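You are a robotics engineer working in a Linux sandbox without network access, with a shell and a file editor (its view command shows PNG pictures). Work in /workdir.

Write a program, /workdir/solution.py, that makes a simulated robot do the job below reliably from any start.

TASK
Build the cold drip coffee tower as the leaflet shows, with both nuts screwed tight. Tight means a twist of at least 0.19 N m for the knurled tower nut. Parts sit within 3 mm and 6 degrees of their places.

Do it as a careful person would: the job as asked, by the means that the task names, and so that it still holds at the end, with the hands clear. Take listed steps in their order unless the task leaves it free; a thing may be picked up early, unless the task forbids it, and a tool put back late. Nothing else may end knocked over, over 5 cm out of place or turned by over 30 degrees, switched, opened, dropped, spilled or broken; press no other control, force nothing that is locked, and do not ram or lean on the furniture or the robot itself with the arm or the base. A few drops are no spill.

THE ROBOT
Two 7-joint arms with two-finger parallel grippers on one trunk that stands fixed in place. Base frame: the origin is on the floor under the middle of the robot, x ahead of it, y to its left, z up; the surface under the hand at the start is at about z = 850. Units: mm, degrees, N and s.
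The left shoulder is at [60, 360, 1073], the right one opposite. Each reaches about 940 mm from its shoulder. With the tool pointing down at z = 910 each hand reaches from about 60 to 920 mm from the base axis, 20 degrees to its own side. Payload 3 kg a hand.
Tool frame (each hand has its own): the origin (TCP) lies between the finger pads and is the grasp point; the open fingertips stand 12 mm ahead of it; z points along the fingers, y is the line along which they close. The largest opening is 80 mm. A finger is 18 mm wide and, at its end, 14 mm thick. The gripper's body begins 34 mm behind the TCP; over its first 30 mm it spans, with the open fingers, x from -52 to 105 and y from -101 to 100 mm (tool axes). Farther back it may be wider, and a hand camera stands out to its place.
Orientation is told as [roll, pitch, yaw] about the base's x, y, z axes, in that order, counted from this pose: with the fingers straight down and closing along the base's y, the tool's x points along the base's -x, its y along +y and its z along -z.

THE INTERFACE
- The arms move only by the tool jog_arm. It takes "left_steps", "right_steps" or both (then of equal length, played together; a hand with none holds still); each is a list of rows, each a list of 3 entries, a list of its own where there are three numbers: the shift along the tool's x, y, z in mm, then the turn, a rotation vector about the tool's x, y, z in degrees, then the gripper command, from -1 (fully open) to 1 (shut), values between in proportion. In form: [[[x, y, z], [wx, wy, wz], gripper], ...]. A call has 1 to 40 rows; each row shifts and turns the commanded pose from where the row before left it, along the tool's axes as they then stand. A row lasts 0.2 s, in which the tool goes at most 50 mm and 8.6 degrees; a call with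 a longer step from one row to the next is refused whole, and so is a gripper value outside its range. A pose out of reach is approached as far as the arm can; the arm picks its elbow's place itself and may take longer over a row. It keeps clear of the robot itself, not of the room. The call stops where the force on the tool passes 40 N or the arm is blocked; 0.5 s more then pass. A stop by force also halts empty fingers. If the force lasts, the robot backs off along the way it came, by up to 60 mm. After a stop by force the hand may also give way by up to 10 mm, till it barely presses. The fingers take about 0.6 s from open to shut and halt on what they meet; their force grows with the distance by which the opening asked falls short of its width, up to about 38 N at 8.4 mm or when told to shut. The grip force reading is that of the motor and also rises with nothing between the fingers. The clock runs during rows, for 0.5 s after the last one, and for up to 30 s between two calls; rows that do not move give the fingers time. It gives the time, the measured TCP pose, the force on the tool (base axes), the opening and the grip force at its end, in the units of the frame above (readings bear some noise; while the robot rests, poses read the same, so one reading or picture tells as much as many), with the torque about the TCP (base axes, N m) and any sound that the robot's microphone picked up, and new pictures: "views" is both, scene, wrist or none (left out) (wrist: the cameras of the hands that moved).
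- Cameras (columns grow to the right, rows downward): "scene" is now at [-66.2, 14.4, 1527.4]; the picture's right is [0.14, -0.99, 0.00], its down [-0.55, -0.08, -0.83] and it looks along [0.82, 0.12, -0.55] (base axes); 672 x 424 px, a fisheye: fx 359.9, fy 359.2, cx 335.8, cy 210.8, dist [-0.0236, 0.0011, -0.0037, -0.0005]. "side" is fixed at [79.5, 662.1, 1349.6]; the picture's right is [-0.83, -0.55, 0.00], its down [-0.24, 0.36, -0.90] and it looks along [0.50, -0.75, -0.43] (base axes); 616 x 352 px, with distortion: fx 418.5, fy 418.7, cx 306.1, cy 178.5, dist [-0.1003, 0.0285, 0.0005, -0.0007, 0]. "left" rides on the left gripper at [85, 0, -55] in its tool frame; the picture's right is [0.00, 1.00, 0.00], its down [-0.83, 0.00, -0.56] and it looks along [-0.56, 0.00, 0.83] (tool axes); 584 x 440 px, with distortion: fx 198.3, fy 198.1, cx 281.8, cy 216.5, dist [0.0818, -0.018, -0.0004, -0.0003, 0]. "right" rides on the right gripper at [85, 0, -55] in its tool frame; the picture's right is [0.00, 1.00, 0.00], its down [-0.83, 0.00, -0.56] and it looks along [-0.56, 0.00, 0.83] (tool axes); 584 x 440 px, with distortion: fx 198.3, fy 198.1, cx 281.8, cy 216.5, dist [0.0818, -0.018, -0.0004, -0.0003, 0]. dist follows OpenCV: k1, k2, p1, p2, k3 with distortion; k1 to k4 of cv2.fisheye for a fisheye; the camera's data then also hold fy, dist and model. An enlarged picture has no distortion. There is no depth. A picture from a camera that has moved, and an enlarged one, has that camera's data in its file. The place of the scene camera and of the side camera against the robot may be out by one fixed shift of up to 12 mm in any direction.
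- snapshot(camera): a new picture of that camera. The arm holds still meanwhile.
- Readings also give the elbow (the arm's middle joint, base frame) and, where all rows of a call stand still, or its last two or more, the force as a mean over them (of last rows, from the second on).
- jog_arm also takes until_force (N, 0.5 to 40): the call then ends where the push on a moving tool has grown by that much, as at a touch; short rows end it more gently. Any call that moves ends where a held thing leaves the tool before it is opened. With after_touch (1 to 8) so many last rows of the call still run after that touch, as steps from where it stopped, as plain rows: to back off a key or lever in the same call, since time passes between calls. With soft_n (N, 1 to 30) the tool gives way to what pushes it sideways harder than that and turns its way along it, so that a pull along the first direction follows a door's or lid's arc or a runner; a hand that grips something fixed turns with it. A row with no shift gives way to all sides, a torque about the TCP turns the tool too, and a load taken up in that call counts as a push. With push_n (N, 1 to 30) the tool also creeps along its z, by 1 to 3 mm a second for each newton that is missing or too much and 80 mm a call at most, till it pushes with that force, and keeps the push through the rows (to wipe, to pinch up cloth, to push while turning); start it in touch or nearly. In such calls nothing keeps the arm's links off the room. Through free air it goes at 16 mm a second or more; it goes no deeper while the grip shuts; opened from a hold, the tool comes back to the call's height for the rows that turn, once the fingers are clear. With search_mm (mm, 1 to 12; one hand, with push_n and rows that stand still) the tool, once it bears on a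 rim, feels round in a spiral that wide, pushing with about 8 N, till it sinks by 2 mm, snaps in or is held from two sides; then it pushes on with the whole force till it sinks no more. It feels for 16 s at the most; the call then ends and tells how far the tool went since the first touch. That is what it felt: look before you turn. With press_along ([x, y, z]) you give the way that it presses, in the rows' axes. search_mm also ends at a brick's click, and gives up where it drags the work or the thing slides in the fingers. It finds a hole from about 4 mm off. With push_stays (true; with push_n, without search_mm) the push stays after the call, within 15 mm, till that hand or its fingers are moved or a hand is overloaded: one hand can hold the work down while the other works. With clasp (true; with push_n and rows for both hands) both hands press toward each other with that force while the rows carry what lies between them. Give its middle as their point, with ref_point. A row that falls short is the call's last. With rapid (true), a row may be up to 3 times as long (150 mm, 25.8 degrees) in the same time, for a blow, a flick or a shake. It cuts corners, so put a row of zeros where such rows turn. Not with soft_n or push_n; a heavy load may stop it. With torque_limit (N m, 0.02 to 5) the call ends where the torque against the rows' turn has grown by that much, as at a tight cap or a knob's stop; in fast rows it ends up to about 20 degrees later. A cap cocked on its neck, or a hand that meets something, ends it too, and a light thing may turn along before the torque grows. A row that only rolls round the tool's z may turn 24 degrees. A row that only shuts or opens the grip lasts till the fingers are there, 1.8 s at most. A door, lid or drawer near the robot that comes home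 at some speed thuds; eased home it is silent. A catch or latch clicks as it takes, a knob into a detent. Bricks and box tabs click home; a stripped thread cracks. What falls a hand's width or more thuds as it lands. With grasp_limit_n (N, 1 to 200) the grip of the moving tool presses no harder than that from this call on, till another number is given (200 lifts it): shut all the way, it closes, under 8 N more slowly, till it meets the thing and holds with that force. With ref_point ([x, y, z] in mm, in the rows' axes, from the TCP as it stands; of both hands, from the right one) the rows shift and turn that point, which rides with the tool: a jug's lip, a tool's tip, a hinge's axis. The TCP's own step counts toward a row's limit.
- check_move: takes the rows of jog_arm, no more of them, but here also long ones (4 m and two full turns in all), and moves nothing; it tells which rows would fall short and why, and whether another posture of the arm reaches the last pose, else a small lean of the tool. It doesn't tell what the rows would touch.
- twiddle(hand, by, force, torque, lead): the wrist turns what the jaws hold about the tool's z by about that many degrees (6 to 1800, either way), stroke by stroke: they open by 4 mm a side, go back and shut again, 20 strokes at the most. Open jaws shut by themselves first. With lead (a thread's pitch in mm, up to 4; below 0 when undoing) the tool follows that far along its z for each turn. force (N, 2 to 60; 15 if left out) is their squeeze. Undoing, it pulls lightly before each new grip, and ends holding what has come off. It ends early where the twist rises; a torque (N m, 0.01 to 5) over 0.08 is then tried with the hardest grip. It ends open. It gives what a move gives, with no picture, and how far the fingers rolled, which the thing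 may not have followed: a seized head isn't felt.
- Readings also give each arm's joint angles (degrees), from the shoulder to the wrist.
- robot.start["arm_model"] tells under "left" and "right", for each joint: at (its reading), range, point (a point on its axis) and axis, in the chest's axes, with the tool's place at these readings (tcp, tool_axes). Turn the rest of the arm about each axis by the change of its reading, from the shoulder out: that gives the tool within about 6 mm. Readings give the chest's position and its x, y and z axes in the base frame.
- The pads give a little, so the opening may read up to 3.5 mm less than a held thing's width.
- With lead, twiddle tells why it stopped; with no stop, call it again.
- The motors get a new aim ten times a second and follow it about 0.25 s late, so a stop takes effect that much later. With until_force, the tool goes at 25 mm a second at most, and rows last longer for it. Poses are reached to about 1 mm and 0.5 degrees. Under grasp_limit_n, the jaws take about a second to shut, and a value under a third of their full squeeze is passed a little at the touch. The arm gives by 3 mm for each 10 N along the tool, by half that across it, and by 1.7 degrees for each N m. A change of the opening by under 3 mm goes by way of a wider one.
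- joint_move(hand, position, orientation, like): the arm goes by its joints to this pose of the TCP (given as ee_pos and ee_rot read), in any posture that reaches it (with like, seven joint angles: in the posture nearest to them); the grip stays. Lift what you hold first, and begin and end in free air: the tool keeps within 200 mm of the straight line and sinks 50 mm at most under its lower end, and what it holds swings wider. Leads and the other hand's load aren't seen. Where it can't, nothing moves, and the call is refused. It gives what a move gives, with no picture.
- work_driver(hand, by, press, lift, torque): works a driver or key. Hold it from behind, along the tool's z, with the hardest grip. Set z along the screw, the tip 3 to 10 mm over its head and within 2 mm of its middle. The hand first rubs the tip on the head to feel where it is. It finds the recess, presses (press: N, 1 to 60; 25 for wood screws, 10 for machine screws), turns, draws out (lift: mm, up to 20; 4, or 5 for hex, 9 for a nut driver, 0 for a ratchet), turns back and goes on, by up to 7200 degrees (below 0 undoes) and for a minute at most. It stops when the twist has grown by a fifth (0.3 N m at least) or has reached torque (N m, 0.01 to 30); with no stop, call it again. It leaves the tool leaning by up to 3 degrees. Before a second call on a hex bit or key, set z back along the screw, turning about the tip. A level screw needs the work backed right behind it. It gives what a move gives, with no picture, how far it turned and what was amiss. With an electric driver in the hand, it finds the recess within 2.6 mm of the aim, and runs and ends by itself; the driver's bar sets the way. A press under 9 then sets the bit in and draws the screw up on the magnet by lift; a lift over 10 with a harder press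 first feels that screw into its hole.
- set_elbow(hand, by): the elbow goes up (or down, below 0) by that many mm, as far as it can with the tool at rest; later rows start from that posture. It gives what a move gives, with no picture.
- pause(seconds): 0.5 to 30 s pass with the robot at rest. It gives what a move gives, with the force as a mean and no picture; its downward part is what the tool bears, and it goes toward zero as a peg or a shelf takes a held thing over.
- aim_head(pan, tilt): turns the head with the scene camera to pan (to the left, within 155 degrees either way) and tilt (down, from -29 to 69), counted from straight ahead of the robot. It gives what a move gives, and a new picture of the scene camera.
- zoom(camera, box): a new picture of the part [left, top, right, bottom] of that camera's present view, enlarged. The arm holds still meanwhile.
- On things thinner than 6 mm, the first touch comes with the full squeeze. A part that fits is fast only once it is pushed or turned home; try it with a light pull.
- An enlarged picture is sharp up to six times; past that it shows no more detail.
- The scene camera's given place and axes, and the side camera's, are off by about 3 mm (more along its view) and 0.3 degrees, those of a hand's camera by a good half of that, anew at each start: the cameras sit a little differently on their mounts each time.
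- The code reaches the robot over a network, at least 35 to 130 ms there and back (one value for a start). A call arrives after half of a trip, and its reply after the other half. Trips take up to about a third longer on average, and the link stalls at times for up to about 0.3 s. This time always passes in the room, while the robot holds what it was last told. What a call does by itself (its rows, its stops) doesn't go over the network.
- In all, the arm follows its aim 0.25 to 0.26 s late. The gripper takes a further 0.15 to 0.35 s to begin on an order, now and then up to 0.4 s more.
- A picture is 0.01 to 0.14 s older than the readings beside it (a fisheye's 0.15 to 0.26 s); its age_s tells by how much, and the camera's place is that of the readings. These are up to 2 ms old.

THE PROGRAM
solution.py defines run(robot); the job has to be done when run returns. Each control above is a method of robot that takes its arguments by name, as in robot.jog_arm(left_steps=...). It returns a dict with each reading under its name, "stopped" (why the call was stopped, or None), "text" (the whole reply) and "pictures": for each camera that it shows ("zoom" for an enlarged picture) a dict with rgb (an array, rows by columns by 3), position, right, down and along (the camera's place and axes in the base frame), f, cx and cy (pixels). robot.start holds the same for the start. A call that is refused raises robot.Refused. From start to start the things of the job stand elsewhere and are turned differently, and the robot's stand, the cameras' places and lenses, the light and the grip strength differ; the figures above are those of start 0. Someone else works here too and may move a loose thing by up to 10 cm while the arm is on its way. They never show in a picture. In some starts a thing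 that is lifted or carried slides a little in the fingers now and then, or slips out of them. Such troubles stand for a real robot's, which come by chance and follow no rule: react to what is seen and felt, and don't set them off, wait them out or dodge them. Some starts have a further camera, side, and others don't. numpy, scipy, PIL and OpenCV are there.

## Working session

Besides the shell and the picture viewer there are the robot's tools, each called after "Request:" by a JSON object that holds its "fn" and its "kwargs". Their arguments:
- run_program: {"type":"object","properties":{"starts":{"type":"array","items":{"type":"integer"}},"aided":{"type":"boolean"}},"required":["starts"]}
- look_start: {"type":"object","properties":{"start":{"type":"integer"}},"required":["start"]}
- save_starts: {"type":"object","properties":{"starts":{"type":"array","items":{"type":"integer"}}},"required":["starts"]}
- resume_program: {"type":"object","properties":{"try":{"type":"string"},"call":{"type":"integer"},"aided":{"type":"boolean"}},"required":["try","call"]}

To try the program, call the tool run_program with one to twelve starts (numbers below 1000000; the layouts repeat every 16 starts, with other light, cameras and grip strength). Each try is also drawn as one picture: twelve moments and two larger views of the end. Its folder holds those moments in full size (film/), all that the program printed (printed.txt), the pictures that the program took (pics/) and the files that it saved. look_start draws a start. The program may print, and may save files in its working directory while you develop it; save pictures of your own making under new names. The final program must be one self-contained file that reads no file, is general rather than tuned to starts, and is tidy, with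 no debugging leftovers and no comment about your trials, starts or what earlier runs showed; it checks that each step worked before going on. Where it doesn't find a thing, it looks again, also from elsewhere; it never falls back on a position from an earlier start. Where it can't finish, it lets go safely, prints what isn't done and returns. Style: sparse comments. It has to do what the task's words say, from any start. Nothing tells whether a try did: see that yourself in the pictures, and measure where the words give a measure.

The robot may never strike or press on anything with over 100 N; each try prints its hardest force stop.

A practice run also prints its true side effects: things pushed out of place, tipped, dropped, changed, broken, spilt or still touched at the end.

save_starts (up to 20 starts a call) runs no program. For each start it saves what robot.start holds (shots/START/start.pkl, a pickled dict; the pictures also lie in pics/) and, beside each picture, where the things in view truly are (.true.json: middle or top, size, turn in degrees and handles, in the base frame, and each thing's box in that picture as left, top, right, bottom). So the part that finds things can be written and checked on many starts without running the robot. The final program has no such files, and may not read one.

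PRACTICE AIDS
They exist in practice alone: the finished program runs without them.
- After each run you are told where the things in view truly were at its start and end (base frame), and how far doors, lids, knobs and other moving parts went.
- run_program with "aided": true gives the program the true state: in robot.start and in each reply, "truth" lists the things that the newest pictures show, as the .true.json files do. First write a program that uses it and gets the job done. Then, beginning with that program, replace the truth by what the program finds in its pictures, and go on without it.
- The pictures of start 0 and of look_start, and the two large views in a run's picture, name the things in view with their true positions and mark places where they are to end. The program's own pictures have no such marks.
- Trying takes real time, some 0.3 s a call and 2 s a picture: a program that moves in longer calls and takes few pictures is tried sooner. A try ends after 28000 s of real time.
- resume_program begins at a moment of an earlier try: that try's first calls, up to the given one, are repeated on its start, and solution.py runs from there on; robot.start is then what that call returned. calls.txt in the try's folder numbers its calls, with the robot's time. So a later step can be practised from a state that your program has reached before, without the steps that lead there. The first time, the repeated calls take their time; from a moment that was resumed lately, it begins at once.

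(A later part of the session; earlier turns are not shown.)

Request:
{"fn": "run_program", "kwargs": {"starts": [514,515,518,519,520,521,522,523,525,526]}}

```text
start 514: the program ran to its end; ended at 1431 s after 938 calls; force stops 0; side effects: none; picture: runs/040_start514/film.png
truly, at the start (base frame, mm): tower base middle [713.0, -45.0, 979.0], turned 169.0 degrees; glass carafe middle [593.0, -378.0, 890.0], turned -167.0 degrees; carafe funnel middle [613.0, -258.0, 866.0], turned 81.0 degrees; brass column middle [745.0, 290.0, 908.0], turned -90.0 degrees; brass column middle [745.0, 240.0, 908.0], turned -90.0 degrees; brass column middle [745.0, 190.0, 908.0], turned -90.0 degrees; brass column middle [745.0, 140.0, 908.0], turned -90.0 degrees; dark shelf middle [665.0, 215.0, 873.0], turned -90.0 degrees; pale shelf middle [575.0, 215.0, 873.0], turned -90.0 degrees; grounds glass middle [751.0, -197.0, 894.0], turned -110.0 degrees; filter disc middle [567.0, -51.0, 874.0], turned 136.0 degrees; drip spreader middle [545.0, -132.0, 865.0], turned 142.0 degrees; drip valve middle [477.0, -233.0, 869.0], turned 79.0 degrees; tank bung middle [585.0, 332.0, 861.0], turned -115.0 degrees; water tank middle [733.0, -637.0, 735.0], turned 170.0 degrees; tank lid middle [879.0, -155.0, 863.0], turned -166.0 degrees
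truly, at the end (base frame, mm): tower base middle [715.0, -51.0, 979.0], turned 165.0 degrees; glass carafe middle [714.0, -51.0, 910.0], turned 104.0 degrees; carafe funnel middle [715.0, -51.0, 947.0], turned 126.0 degrees; brass column middle [655.0, -35.0, 924.0], turned -134.0 degrees; brass column middle [774.0, -66.0, 924.0], turned -104.0 degrees; brass column middle [655.0, -34.0, 1034.0], turned -107.0 degrees; brass column middle [774.0, -67.0, 1034.0], turned -15.0 degrees; dark shelf middle [714.0, -51.0, 979.0], turned 165.0 degrees; pale shelf middle [715.0, -51.0, 1089.0], turned 165.0 degrees; grounds glass middle [715.0, -51.0, 1010.0], turned -95.0 degrees; filter disc middle [715.0, -52.0, 1012.0], turned 151.0 degrees; drip spreader middle [715.0, -51.0, 1047.0], turned 67.0 degrees; drip valve middle [716.0, -44.0, 1094.0], turned 165.0 degrees; tank bung middle [715.0, -51.0, 1110.0], turned 119.0 degrees; water tank middle [715.0, -51.0, 1150.0], turned -97.0 degrees; tank lid middle [714.0, -51.0, 1202.0], turned -165.0 degrees
built 17 calls 938 t 1431 pics 272 cpu 187 real 2518 mem ['521', '289']

start 515: the program ran to its end; ended at 1318 s after 762 calls; force stops 0; side effects: none; picture: runs/040_start515/film.png
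truly, at the start (base frame, mm): tower base middle [620.0, -63.0, 979.0], turned -1.0 degrees; glass carafe middle [774.0, -4.0, 886.0], turned -17.0 degrees; carafe funnel middle [809.0, -114.0, 858.0], turned -121.0 degrees; brass column middle [745.0, 240.0, 908.0], turned -90.0 degrees; brass column middle [745.0, 190.0, 908.0], turned -90.0 degrees; brass column middle [745.0, 140.0, 908.0], turned -90.0 degrees; brass column middle [745.0, 90.0, 908.0], turned -90.0 degrees; dark shelf middle [665.0, 165.0, 873.0], turned -90.0 degrees; pale shelf middle [575.0, 165.0, 873.0], turned -90.0 degrees; grounds glass middle [664.0, -334.0, 894.0], turned 61.0 degrees; filter disc middle [577.0, -345.0, 882.0], turned 88.0 degrees; drip spreader middle [595.0, -174.0, 863.0], turned 0.0 degrees; drip valve middle [465.0, -278.0, 875.0], turned -123.0 degrees; tank bung middle [520.0, 299.0, 856.0], turned -153.0 degrees; water tank middle [858.0, -287.0, 896.0], turned -176.0 degrees; tank lid middle [637.0, -431.0, 864.0], turned 164.0 degrees
truly, at the end (base frame, mm): tower base middle [620.0, -62.0, 979.0], turned -2.0 degrees; glass carafe middle [620.0, -62.0, 910.0], turned -19.0 degrees; carafe funnel middle [620.0, -61.0, 947.0], turned -93.0 degrees; brass column middle [558.0, -60.0, 1034.0], turned -122.0 degrees; brass column middle [682.0, -64.0, 924.0], turned 28.0 degrees; brass column middle [558.0, -61.0, 924.0], turned -137.0 degrees; brass column middle [682.0, -64.0, 1034.0], turned -94.0 degrees; dark shelf middle [619.0, -63.0, 979.0], turned -2.0 degrees; pale shelf middle [620.0, -62.0, 1089.0], turned 178.0 degrees; grounds glass middle [620.0, -63.0, 1010.0], turned 74.0 degrees; filter disc middle [619.0, -63.0, 1012.0], turned 116.0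 degrees; drip spreader middle [619.0, -62.0, 1047.0], turned -29.0 degrees; drip valve middle [620.0, -70.0, 1094.0], turned -2.0 degrees; tank bung middle [620.0, -63.0, 1110.0], turned 174.0 degrees; water tank middle [620.0, -63.0, 1150.0], turned -149.0 degrees; tank lid middle [620.0, -63.0, 1202.0], turned -168.0 degrees
built 17 calls 762 t 1318 pics 205 cpu 119 real 2337 mem ['502', '236']

start 518: the program ran to its end; ended at 1518 s after 844 calls; force stops 0; side effects: none; picture: runs/040_start518/film.png
truly, at the start (base frame, mm): tower base middle [648.0, -10.0, 979.0], turned -178.0 degrees; glass carafe middle [848.0, 114.0, 886.0], turned 85.0 degrees; carafe funnel middle [705.0, -182.0, 866.0], turned -55.0 degrees; brass column middle [743.0, 285.0, 908.0], turned -92.0 degrees; brass column middle [742.0, 235.0, 908.0], turned -92.0 degrees; brass column middle [740.0, 185.0, 908.0], turned -92.0 degrees; brass column middle [738.0, 135.0, 908.0], turned -92.0 degrees; dark shelf middle [661.0, 212.0, 873.0], turned -92.0 degrees; pale shelf middle [571.0, 215.0, 873.0], turned -92.0 degrees; grounds glass middle [704.0, -307.0, 894.0], turned 112.0 degrees; filter disc middle [828.0, -86.0, 874.0], turned -29.0 degrees; drip spreader middle [586.0, -115.0, 862.0], turned 100.0 degrees; drip valve middle [477.0, -329.0, 869.0], turned 80.0 degrees; tank bung middle [482.0, -52.0, 856.0], turned -89.0 degrees; water tank middle [859.0, -315.0, 896.0], turned 45.0 degrees; tank lid middle [588.0, -205.0, 871.0], turned 31.0 degrees
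truly, at the end (base frame, mm): tower base middle [648.0, -9.0, 979.0], turned -179.0 degrees; glass carafe middle [649.0, -9.0, 910.0], turned 27.0 degrees; carafe funnel middle [650.0, -8.0, 947.0], turned 52.0 degrees; brass column middle [586.0, -11.0, 924.0], turned -134.0 degrees; brass column middle [711.0, -7.0, 924.0], turned -109.0 degrees; brass column middle [587.0, -10.0, 1034.0], turned -108.0 degrees; brass column middle [710.0, -7.0, 1034.0], turned -89.0 degrees; dark shelf middle [648.0, -9.0, 979.0], turned -178.0 degrees; pale shelf middle [649.0, -9.0, 1089.0], turned -179.0 degrees; grounds glass middle [649.0, -9.0, 1010.0], turned 128.0 degrees; filter disc middle [650.0, -9.0, 1012.0], turned -54.0 degrees; drip spreader middle [650.0, -9.0, 1047.0], turned 93.0 degrees; drip valve middle [649.0, -1.0, 1094.0], turned -177.0 degrees; tank bung middle [649.0, -9.0, 1110.0], turned -88.0 degrees; water tank middle [650.0, -8.0, 1150.0], turned 77.0 degrees; tank lid middle [650.0, -9.0, 1202.0], turned 52.0 degrees
built 17 calls 842 t 1518 pics 225 cpu 135 real 2710 mem ['496', '243']

start 519: the program ran to its end; ended at 1160 s after 710 calls; force stops 0; side effects: none; picture: runs/040_start519/film.png
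truly, at the start (base frame, mm): tower base middle [612.0, 26.0, 979.0], turned -86.0 degrees; glass carafe middle [868.0, -90.0, 886.0], turned 142.0 degrees; carafe funnel middle [616.0, -154.0, 866.0], turned 61.0 degrees; brass column middle [695.0, 340.0, 908.0], turned -90.0 degrees; brass column middle [695.0, 290.0, 908.0], turned -90.0 degrees; brass column middle [695.0, 240.0, 908.0], turned -90.0 degrees; brass column middle [695.0, 190.0, 908.0], turned -90.0 degrees; dark shelf middle [615.0, 265.0, 873.0], turned -90.0 degrees; pale shelf middle [525.0, 265.0, 873.0], turned -90.0 degrees; grounds glass middle [499.0, 41.0, 886.0], turned 139.0 degrees; filter disc middle [419.0, -13.0, 874.0], turned -147.0 degrees; drip spreader middle [483.0, -195.0, 866.0], turned -135.0 degrees; drip valve middle [527.0, -286.0, 882.0], turned 150.0 degrees; tank bung middle [806.0, 178.0, 856.0], turned -140.0 degrees; water tank middle [705.0, -288.0, 904.0], turned -36.0 degrees; tank lid middle [764.0, -9.0, 863.0], turned -140.0 degrees
truly, at the end (base frame, mm): tower base middle [612.0, 26.0, 979.0], turned -86.0 degrees; glass carafe middle [612.0, 27.0, 910.0], turned 131.0 degrees; carafe funnel middle [611.0, 27.0, 947.0], turned 35.0 degrees; brass column middle [608.0, 88.0, 1034.0], turned -117.0 degrees; brass column middle [616.0, -35.0, 1034.0], turned -149.0 degrees; brass column middle [616.0, -36.0, 924.0], turned -26.0 degrees; brass column middle [608.0, 88.0, 924.0], turned -100.0 degrees; dark shelf middle [612.0, 27.0, 979.0], turned -86.0 degrees; pale shelf middle [612.0, 26.0, 1089.0], turned -86.0 degrees; grounds glass middle [612.0, 26.0, 1010.0], turned 142.0 degrees; filter disc middle [613.0, 27.0, 1012.0], turned -128.0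 degrees; drip spreader middle [612.0, 25.0, 1047.0], turned -132.0 degrees; drip valve middle [605.0, 26.0, 1094.0], turned -86.0 degrees; tank bung middle [612.0, 26.0, 1110.0], turned -113.0 degrees; water tank middle [612.0, 26.0, 1150.0], turned -2.0 degrees; tank lid middle [612.0, 26.0, 1202.0], turned -121.0 degrees
built 17 calls 710 t 1160 pics 198 cpu 97 real 2210 mem ['493', '230']

start 520: the program ran to its end; ended at 1409 s after 830 calls; force stops 1, the hardest at 40 N; side effects: none; picture: runs/040_start520/film.png
truly, at the start (base frame, mm): tower base middle [617.0, 31.0, 979.0], turned -92.0 degrees; glass carafe middle [855.0, -240.0, 886.0], turned -149.0 degrees; carafe funnel middle [716.0, -120.0, 866.0], turned -79.0 degrees; brass column middle [745.0, 340.0, 908.0], turned -90.0 degrees; brass column middle [745.0, 290.0, 908.0], turned -90.0 degrees; brass column middle [745.0, 240.0, 908.0], turned -90.0 degrees; brass column middle [745.0, 190.0, 908.0], turned -90.0 degrees; dark shelf middle [665.0, 265.0, 873.0], turned -90.0 degrees; pale shelf middle [575.0, 265.0, 873.0], turned -90.0 degrees; grounds glass middle [884.0, -151.0, 886.0], turned 117.0 degrees; filter disc middle [765.0, 28.0, 874.0], turned 88.0 degrees; drip spreader middle [596.0, -294.0, 866.0], turned 82.0 degrees; drip valve middle [459.0, -168.0, 868.0], turned -20.0 degrees; tank bung middle [500.0, 453.0, 856.0], turned -144.0 degrees; water tank middle [731.0, -297.0, 904.0], turned 26.0 degrees; tank lid middle [506.0, -19.0, 863.0], turned -67.0 degrees
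truly, at the end (base frame, mm): tower base middle [617.0, 31.0, 979.0], turned -93.0 degrees; glass carafe middle [617.0, 31.0, 910.0], turned -151.0 degrees; carafe funnel middle [617.0, 30.0, 947.0], turned -6.0 degrees; brass column middle [619.0, 93.0, 924.0], turned -152.0 degrees; brass column middle [614.0, -31.0, 1034.0], turned -123.0 degrees; brass column middle [613.0, -32.0, 924.0], turned 42.0 degrees; brass column middle [619.0, 92.0, 1034.0], turned -92.0 degrees; dark shelf middle [617.0, 31.0, 979.0], turned -92.0 degrees; pale shelf middle [617.0, 31.0, 1089.0], turned -93.0 degrees; grounds glass middle [617.0, 31.0, 1010.0], turned 100.0 degrees; filter disc middle [618.0, 31.0, 1012.0], turned 68.0 degrees; drip spreader middle [617.0, 30.0, 1047.0], turned 125.0 degrees; drip valve middle [609.0, 31.0, 1094.0], turned -93.0 degrees; tank bung middle [617.0, 31.0, 1110.0], turned 169.0 degrees; water tank middle [616.0, 31.0, 1150.0], turned 53.0 degrees; tank lid middle [616.0, 31.0, 1202.0], turned -70.0 degrees
the pale shelf slipped out of the fingers; trying again
the left arm was stopped: stopped (left hand): the force on the tool passed its limit at 40 N (the readings are from after the stop); the commanded pose is now the measured one; trying again
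built 17 calls 830 t 1409 pics 235 cpu 151 real 2403 mem ['505', '256']

start 521: the program ran to its end; ended at 1259 s after 710 calls; force stops 0; side effects: none; picture: runs/040_start521/film.png
truly, at the start (base frame, mm): tower base middle [619.0, -17.0, 979.0], turned -95.0 degrees; glass carafe middle [809.0, -16.0, 886.0], turned 44.0 degrees; carafe funnel middle [556.0, -178.0, 866.0], turned 139.0 degrees; brass column middle [745.0, 290.0, 908.0], turned -90.0 degrees; brass column middle [745.0, 240.0, 908.0], turned -90.0 degrees; brass column middle [745.0, 190.0, 908.0], turned -90.0 degrees; brass column middle [745.0, 140.0, 908.0], turned -90.0 degrees; dark shelf middle [665.0, 215.0, 873.0], turned -90.0 degrees; pale shelf middle [575.0, 215.0, 873.0], turned -90.0 degrees; grounds glass middle [919.0, -221.0, 886.0], turned -5.0 degrees; filter disc middle [507.0, -4.0, 874.0], turned 87.0 degrees; drip spreader middle [556.0, -350.0, 866.0], turned 103.0 degrees; drip valve middle [680.0, -352.0, 868.0], turned -127.0 degrees; tank bung middle [749.0, 68.0, 856.0], turned -124.0 degrees; water tank middle [860.0, -135.0, 896.0], turned 94.0 degrees; tank lid middle [733.0, -188.0, 871.0], turned 151.0 degrees
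truly, at the end (base frame, mm): tower base middle [619.0, -17.0, 979.0], turned -96.0 degrees; glass carafe middle [619.0, -17.0, 910.0], turned -51.0 degrees; carafe funnel middle [620.0, -16.0, 947.0], turned -107.0 degrees; brass column middle [626.0, 45.0, 924.0], turned -155.0 degrees; brass column middle [613.0, -78.0, 1034.0], turned -112.0 degrees; brass column middle [613.0, -78.0, 924.0], turned -36.0 degrees; brass column middle [626.0, 45.0, 1034.0], turned -112.0 degrees; dark shelf middle [619.0, -17.0, 979.0], turned -96.0 degrees; pale shelf middle [619.0, -16.0, 1089.0], turned -96.0 degrees; grounds glass middle [620.0, -17.0, 1010.0], turned -56.0 degrees; filter disc middle [620.0, -17.0, 1012.0], turned 84.0 degrees; drip spreader middle [620.0, -17.0, 1047.0], turned 7.0 degrees; drip valve middle [612.0, -15.0, 1094.0], turned -96.0 degrees; tank bung middle [620.0, -16.0, 1110.0], turned -145.0 degrees; water tank middle [620.0, -16.0, 1150.0], turned 103.0 degrees; tank lid middle [620.0, -16.0, 1202.0], turned 146.0 degrees
built 17 calls 710 t 1259 pics 203 cpu 127 real 2238 mem ['496', '236']

start 522: the program ran to its end; ended at 1206 s after 704 calls; force stops 0; side effects: none; picture: runs/040_start522/film.png
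truly, at the start (base frame, mm): tower base middle [643.0, 27.0, 979.0], turned -98.0 degrees; glass carafe middle [789.0, 63.0, 886.0], turned -114.0 degrees; carafe funnel middle [797.0, -27.0, 858.0], turned -95.0 degrees; brass column middle [745.0, 340.0, 908.0], turned -90.0 degrees; brass column middle [745.0, 290.0, 908.0], turned -90.0 degrees; brass column middle [745.0, 240.0, 908.0], turned -90.0 degrees; brass column middle [745.0, 190.0, 908.0], turned -90.0 degrees; dark shelf middle [665.0, 265.0, 873.0], turned -90.0 degrees; pale shelf middle [575.0, 265.0, 873.0], turned -90.0 degrees; grounds glass middle [910.0, -122.0, 886.0], turned -176.0 degrees; filter disc middle [517.0, -286.0, 882.0], turned 150.0 degrees; drip spreader middle [510.0, 57.0, 858.0], turned -127.0 degrees; drip valve middle [516.0, -27.0, 865.0], turned -123.0 degrees; tank bung middle [453.0, 279.0, 856.0], turned 175.0 degrees; water tank middle [710.0, -288.0, 904.0], turned -73.0 degrees; tank lid middle [651.0, -158.0, 871.0], turned -151.0 degrees
truly, at the end (base frame, mm): tower base middle [643.0, 28.0, 979.0], turned -99.0 degrees; glass carafe middle [642.0, 27.0, 910.0], turned -33.0 degrees; carafe funnel middle [643.0, 28.0, 947.0], turned -179.0 degrees; brass column middle [652.0, 89.0, 924.0], turned -144.0 degrees; brass column middle [633.0, -34.0, 1034.0], turned -115.0 degrees; brass column middle [633.0, -33.0, 924.0], turned 21.0 degrees; brass column middle [653.0, 88.0, 1034.0], turned -99.0 degrees; dark shelf middle [643.0, 28.0, 979.0], turned -99.0 degrees; pale shelf middle [643.0, 27.0, 1089.0], turned -99.0 degrees; grounds glass middle [643.0, 28.0, 1010.0], turned 145.0 degrees; filter disc middle [644.0, 28.0, 1012.0], turned 173.0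 degrees; drip spreader middle [642.0, 27.0, 1047.0], turned -135.0 degrees; drip valve middle [635.0, 28.0, 1094.0], turned -97.0 degrees; tank bung middle [643.0, 27.0, 1110.0], turned 152.0 degrees; water tank middle [643.0, 28.0, 1150.0], turned -52.0 degrees; tank lid middle [643.0, 27.0, 1202.0], turned -130.0 degrees
built 17 calls 704 t 1206 pics 198 cpu 113 real 2113 mem ['504', '225']

start 523: the program ran to its end; ended at 1515 s after 1026 calls; force stops 0; side effects: none; picture: runs/040_start523/film.png
truly, at the start (base frame, mm): tower base middle [653.0, 26.0, 979.0], turned -4.0 degrees; glass carafe middle [510.0, -96.0, 894.0], turned -80.0 degrees; carafe funnel middle [450.0, 26.0, 858.0], turned -150.0 degrees; brass column middle [693.0, 332.0, 908.0], turned -90.0 degrees; brass column middle [693.0, 282.0, 908.0], turned -90.0 degrees; brass column middle [693.0, 232.0, 908.0], turned -90.0 degrees; brass column middle [694.0, 182.0, 908.0], turned -90.0 degrees; dark shelf middle [613.0, 256.0, 873.0], turned -90.0 degrees; pale shelf middle [523.0, 255.0, 873.0], turned -90.0 degrees; grounds glass middle [681.0, -209.0, 894.0], turned -89.0 degrees; filter disc middle [841.0, -75.0, 874.0], turned 142.0 degrees; drip spreader middle [790.0, -318.0, 858.0], turned 104.0 degrees; drip valve middle [449.0, -178.0, 882.0], turned -58.0 degrees; tank bung middle [445.0, 301.0, 864.0], turned -178.0 degrees; water tank middle [833.0, -205.0, 896.0], turned -27.0 degrees; tank lid middle [586.0, -299.0, 871.0], turned 123.0 degrees
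truly, at the end (base frame, mm): tower base middle [678.0, 48.0, 979.0], turned -26.0 degrees; glass carafe middle [678.0, 49.0, 910.0], turned -119.0 degrees; carafe funnel middle [678.0, 49.0, 947.0], turned -163.0 degrees; brass column middle [734.0, 22.0, 924.0], turned -172.0 degrees; brass column middle [622.0, 75.0, 924.0], turned -99.0 degrees; brass column middle [734.0, 22.0, 1034.0], turned -118.0 degrees; brass column middle [622.0, 75.0, 1034.0], turned -137.0 degrees; dark shelf middle [678.0, 49.0, 979.0], turned 154.0 degrees; pale shelf middle [678.0, 49.0, 1089.0], turned 154.0 degrees; grounds glass middle [678.0, 49.0, 1010.0], turned -102.0 degrees; filter disc middle [677.0, 50.0, 1012.0], turned 120.0 degrees; drip spreader middle [677.0, 48.0, 1047.0], turned 94.0 degrees; drip valve middle [675.0, 42.0, 1094.0], turned -26.0 degrees; tank bung middle [678.0, 49.0, 1110.0], turned 21.0 degrees; water tank middle [678.0, 49.0, 1150.0], turned -8.0 degrees; tank lid middle [678.0, 49.0, 1202.0], turned 156.0 degrees
The fingers slip on a seated nut before the full twist is felt: it may not be tight.
The fingers slip on a seated nut before the full twist is felt: it may not be tight.
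the lid slipped out of the fingers; trying again
built 17 calls 1025 t 1515 pics 262 cpu 106 real 2529 mem ['501', '236']

start 525: the program ran to its end; ended at 1210 s after 719 calls; force stops 0; side effects: none; picture: runs/040_start525/film.png
truly, at the start (base frame, mm): tower base middle [630.0, 38.0, 979.0], turned -151.0 degrees; glass carafe middle [369.0, -57.0, 886.0], turned -92.0 degrees; carafe funnel middle [543.0, -213.0, 866.0], turned -173.0 degrees; brass column middle [637.0, 335.0, 908.0], turned -91.0 degrees; brass column middle [636.0, 285.0, 908.0], turned -91.0 degrees; brass column middle [635.0, 235.0, 908.0], turned -91.0 degrees; brass column middle [633.0, 185.0, 908.0], turned -91.0 degrees; dark shelf middle [555.0, 262.0, 873.0], turned -91.0 degrees; pale shelf middle [465.0, 264.0, 873.0], turned -91.0 degrees; grounds glass middle [746.0, -280.0, 886.0], turned 156.0 degrees; filter disc middle [391.0, 68.0, 874.0], turned 127.0 degrees; drip spreader middle [632.0, -99.0, 866.0], turned -3.0 degrees; drip valve middle [462.0, -119.0, 882.0], turned -148.0 degrees; tank bung middle [476.0, -45.0, 856.0], turned 94.0 degrees; water tank middle [713.0, -186.0, 898.0], turned -27.0 degrees; tank lid middle [510.0, -311.0, 870.0], turned -23.0 degrees
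truly, at the end (base frame, mm): tower base middle [630.0, 39.0, 979.0], turned -153.0 degrees; glass carafe middle [631.0, 38.0, 910.0], turned -110.0 degrees; carafe funnel middle [631.0, 37.0, 947.0], turned 162.0 degrees; brass column middle [575.0, 10.0, 924.0], turned -153.0 degrees; brass column middle [685.0, 67.0, 924.0], turned -109.0 degrees; brass column middle [686.0, 67.0, 1034.0], turned -112.0 degrees; brass column middle [576.0, 10.0, 1034.0], turned -112.0 degrees; dark shelf middle [631.0, 39.0, 979.0], turned -153.0 degrees; pale shelf middle [631.0, 38.0, 1089.0], turned -153.0 degrees; grounds glass middle [630.0, 39.0, 1010.0], turned 169.0 degrees; filter disc middle [631.0, 38.0, 1012.0], turned 111.0 degrees; drip spreader middle [631.0, 38.0, 1047.0], turned 4.0 degrees; drip valve middle [627.0, 44.0, 1094.0], turned -153.0 degrees; tank bung middle [630.0, 37.0, 1110.0], turned 109.0 degrees; water tank middle [630.0, 37.0, 1150.0], turned 0.0 degrees; tank lid middle [631.0, 37.0, 1202.0], turned 78.0 degrees
built 17 calls 719 t 1210 pics 207 cpu 96 real 2251 mem ['510', '236']

start 526: the program ran to its end; ended at 1361 s after 773 calls; force stops 0; side effects: none; picture: runs/040_start526/film.png
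truly, at the start (base frame, mm): tower base middle [669.0, -6.0, 979.0], turned -90.0 degrees; glass carafe middle [815.0, 1.0, 886.0], turned 89.0 degrees; carafe funnel middle [559.0, 23.0, 858.0], turned 100.0 degrees; brass column middle [728.0, 283.0, 908.0], turned -90.0 degrees; brass column middle [728.0, 233.0, 908.0], turned -90.0 degrees; brass column middle [729.0, 183.0, 908.0], turned -90.0 degrees; brass column middle [729.0, 133.0, 908.0], turned -90.0 degrees; dark shelf middle [649.0, 208.0, 873.0], turned -90.0 degrees; pale shelf middle [559.0, 207.0, 873.0], turned -90.0 degrees; grounds glass middle [847.0, -155.0, 886.0], turned -2.0 degrees; filter disc middle [501.0, -131.0, 882.0], turned -130.0 degrees; drip spreader middle [625.0, -174.0, 866.0], turned 36.0 degrees; drip valve middle [494.0, -340.0, 882.0], turned -131.0 degrees; tank bung middle [577.0, -59.0, 856.0], turned -152.0 degrees; water tank middle [513.0, -220.0, 904.0], turned -6.0 degrees; tank lid middle [723.0, -197.0, 871.0], turned 128.0 degrees
truly, at the end (base frame, mm): tower base middle [668.0, -6.0, 979.0], turned -91.0 degrees; glass carafe middle [668.0, -5.0, 910.0], turned 13.0 degrees; carafe funnel middle [668.0, -6.0, 947.0], turned 69.0 degrees; brass column middle [667.0, -68.0, 924.0], turned -30.0 degrees; brass column middle [669.0, 56.0, 924.0], turned -91.0 degrees; brass column middle [666.0, -68.0, 1034.0], turned -81.0 degrees; brass column middle [669.0, 56.0, 1034.0], turned -76.0 degrees; dark shelf middle [668.0, -6.0, 979.0], turned 89.0 degrees; pale shelf middle [668.0, -5.0, 1089.0], turned -91.0 degrees; grounds glass middle [669.0, -6.0, 1010.0], turned 42.0 degrees; filter disc middle [668.0, -6.0, 1012.0], turned -130.0 degrees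; drip spreader middle [668.0, -6.0, 1047.0], turned 3.0 degrees; drip valve middle [660.0, -5.0, 1094.0], turned -92.0 degrees; tank bung middle [668.0, -5.0, 1110.0], turned -137.0 degrees; water tank middle [668.0, -5.0, 1150.0], turned -97.0 degrees; tank lid middle [669.0, -5.0, 1202.0], turned 8.0 degrees
the dark shelf slipped out of the fingers; trying again
the nut slipped out of the fingers; trying again
built 17 calls 772 t 1361 pics 215 cpu 113 real 2360 mem ['499', '233']
```

```bash
cd /workdir; ls; ls runs 2>/dev/null | tail -20; bash dev/nuts 040
```

```text
data
dev
keep
pics
runs
shots
solution.py
src
start0
036_start306
036_start7
037_start306
038_start306
039_start400
039_start404
039_start405
039_start412
039_start414
039_start415
040_start514
040_start515
040_start518
040_start519
040_start520
040_start521
040_start522
040_start523
040_start525
040_start526
040_start514: | 980 578 649:OK | s25- s22- s22- s22- s22- s22- s22- s22- s22- s25- s22- s24- s22- s22- s22- s22- s22- s22- s22- s22- s22- s24@17 s32- s28- s33- s28- s25@3 
040_start515: | 990 630 557:slip0.25 s28- s31- s28- s28- s25@12 | 1060 560 601:slip0.26 s28- s30- s30- s28- s25@3 
040_start518: | 1080 540 744:slip0.23 s28- s28- s28- s28- s25- s25- s22- s22- s2@3 | 1020 600 556:slip0.23 s28- s30- s29- s28- s26- s25- s22- s22@5 
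040_start519: | 1040 580 599:OK | 1010 610 672:OK 
040_start520: | 1070 | 1030 197:OK | 980 524 650:OK 
040_start521: | 1070 509 612:OK | 980 640 639:OK 
040_start522: | 1030 590 597:OK | 1050 506 796:OK 
040_start523: | 1080 0:'the jaws are shut, and hold nothing'), ('t', 776.2), ( s28- s30- s28- s28- s25- s25- s22- s23- s2- s2- s2- s2- s2- s19- s19- s22- s19- s19- | 1110 0:'the jaws are shut, and hold nothing'), ('t', 1113.9), ( s28- s29- s28- s28- s27- s25- s22- s22- s2- s2- s2- s2- s19- s21- s19- s19- s19- s2- 
040_start525: | 1000 517 655:OK | 1010 548 952 s14@2 s28@3 
040_start526: | 1020 600 937 s14@2 s28@3 | 1110 366 836 s18@2 s28@3 
```

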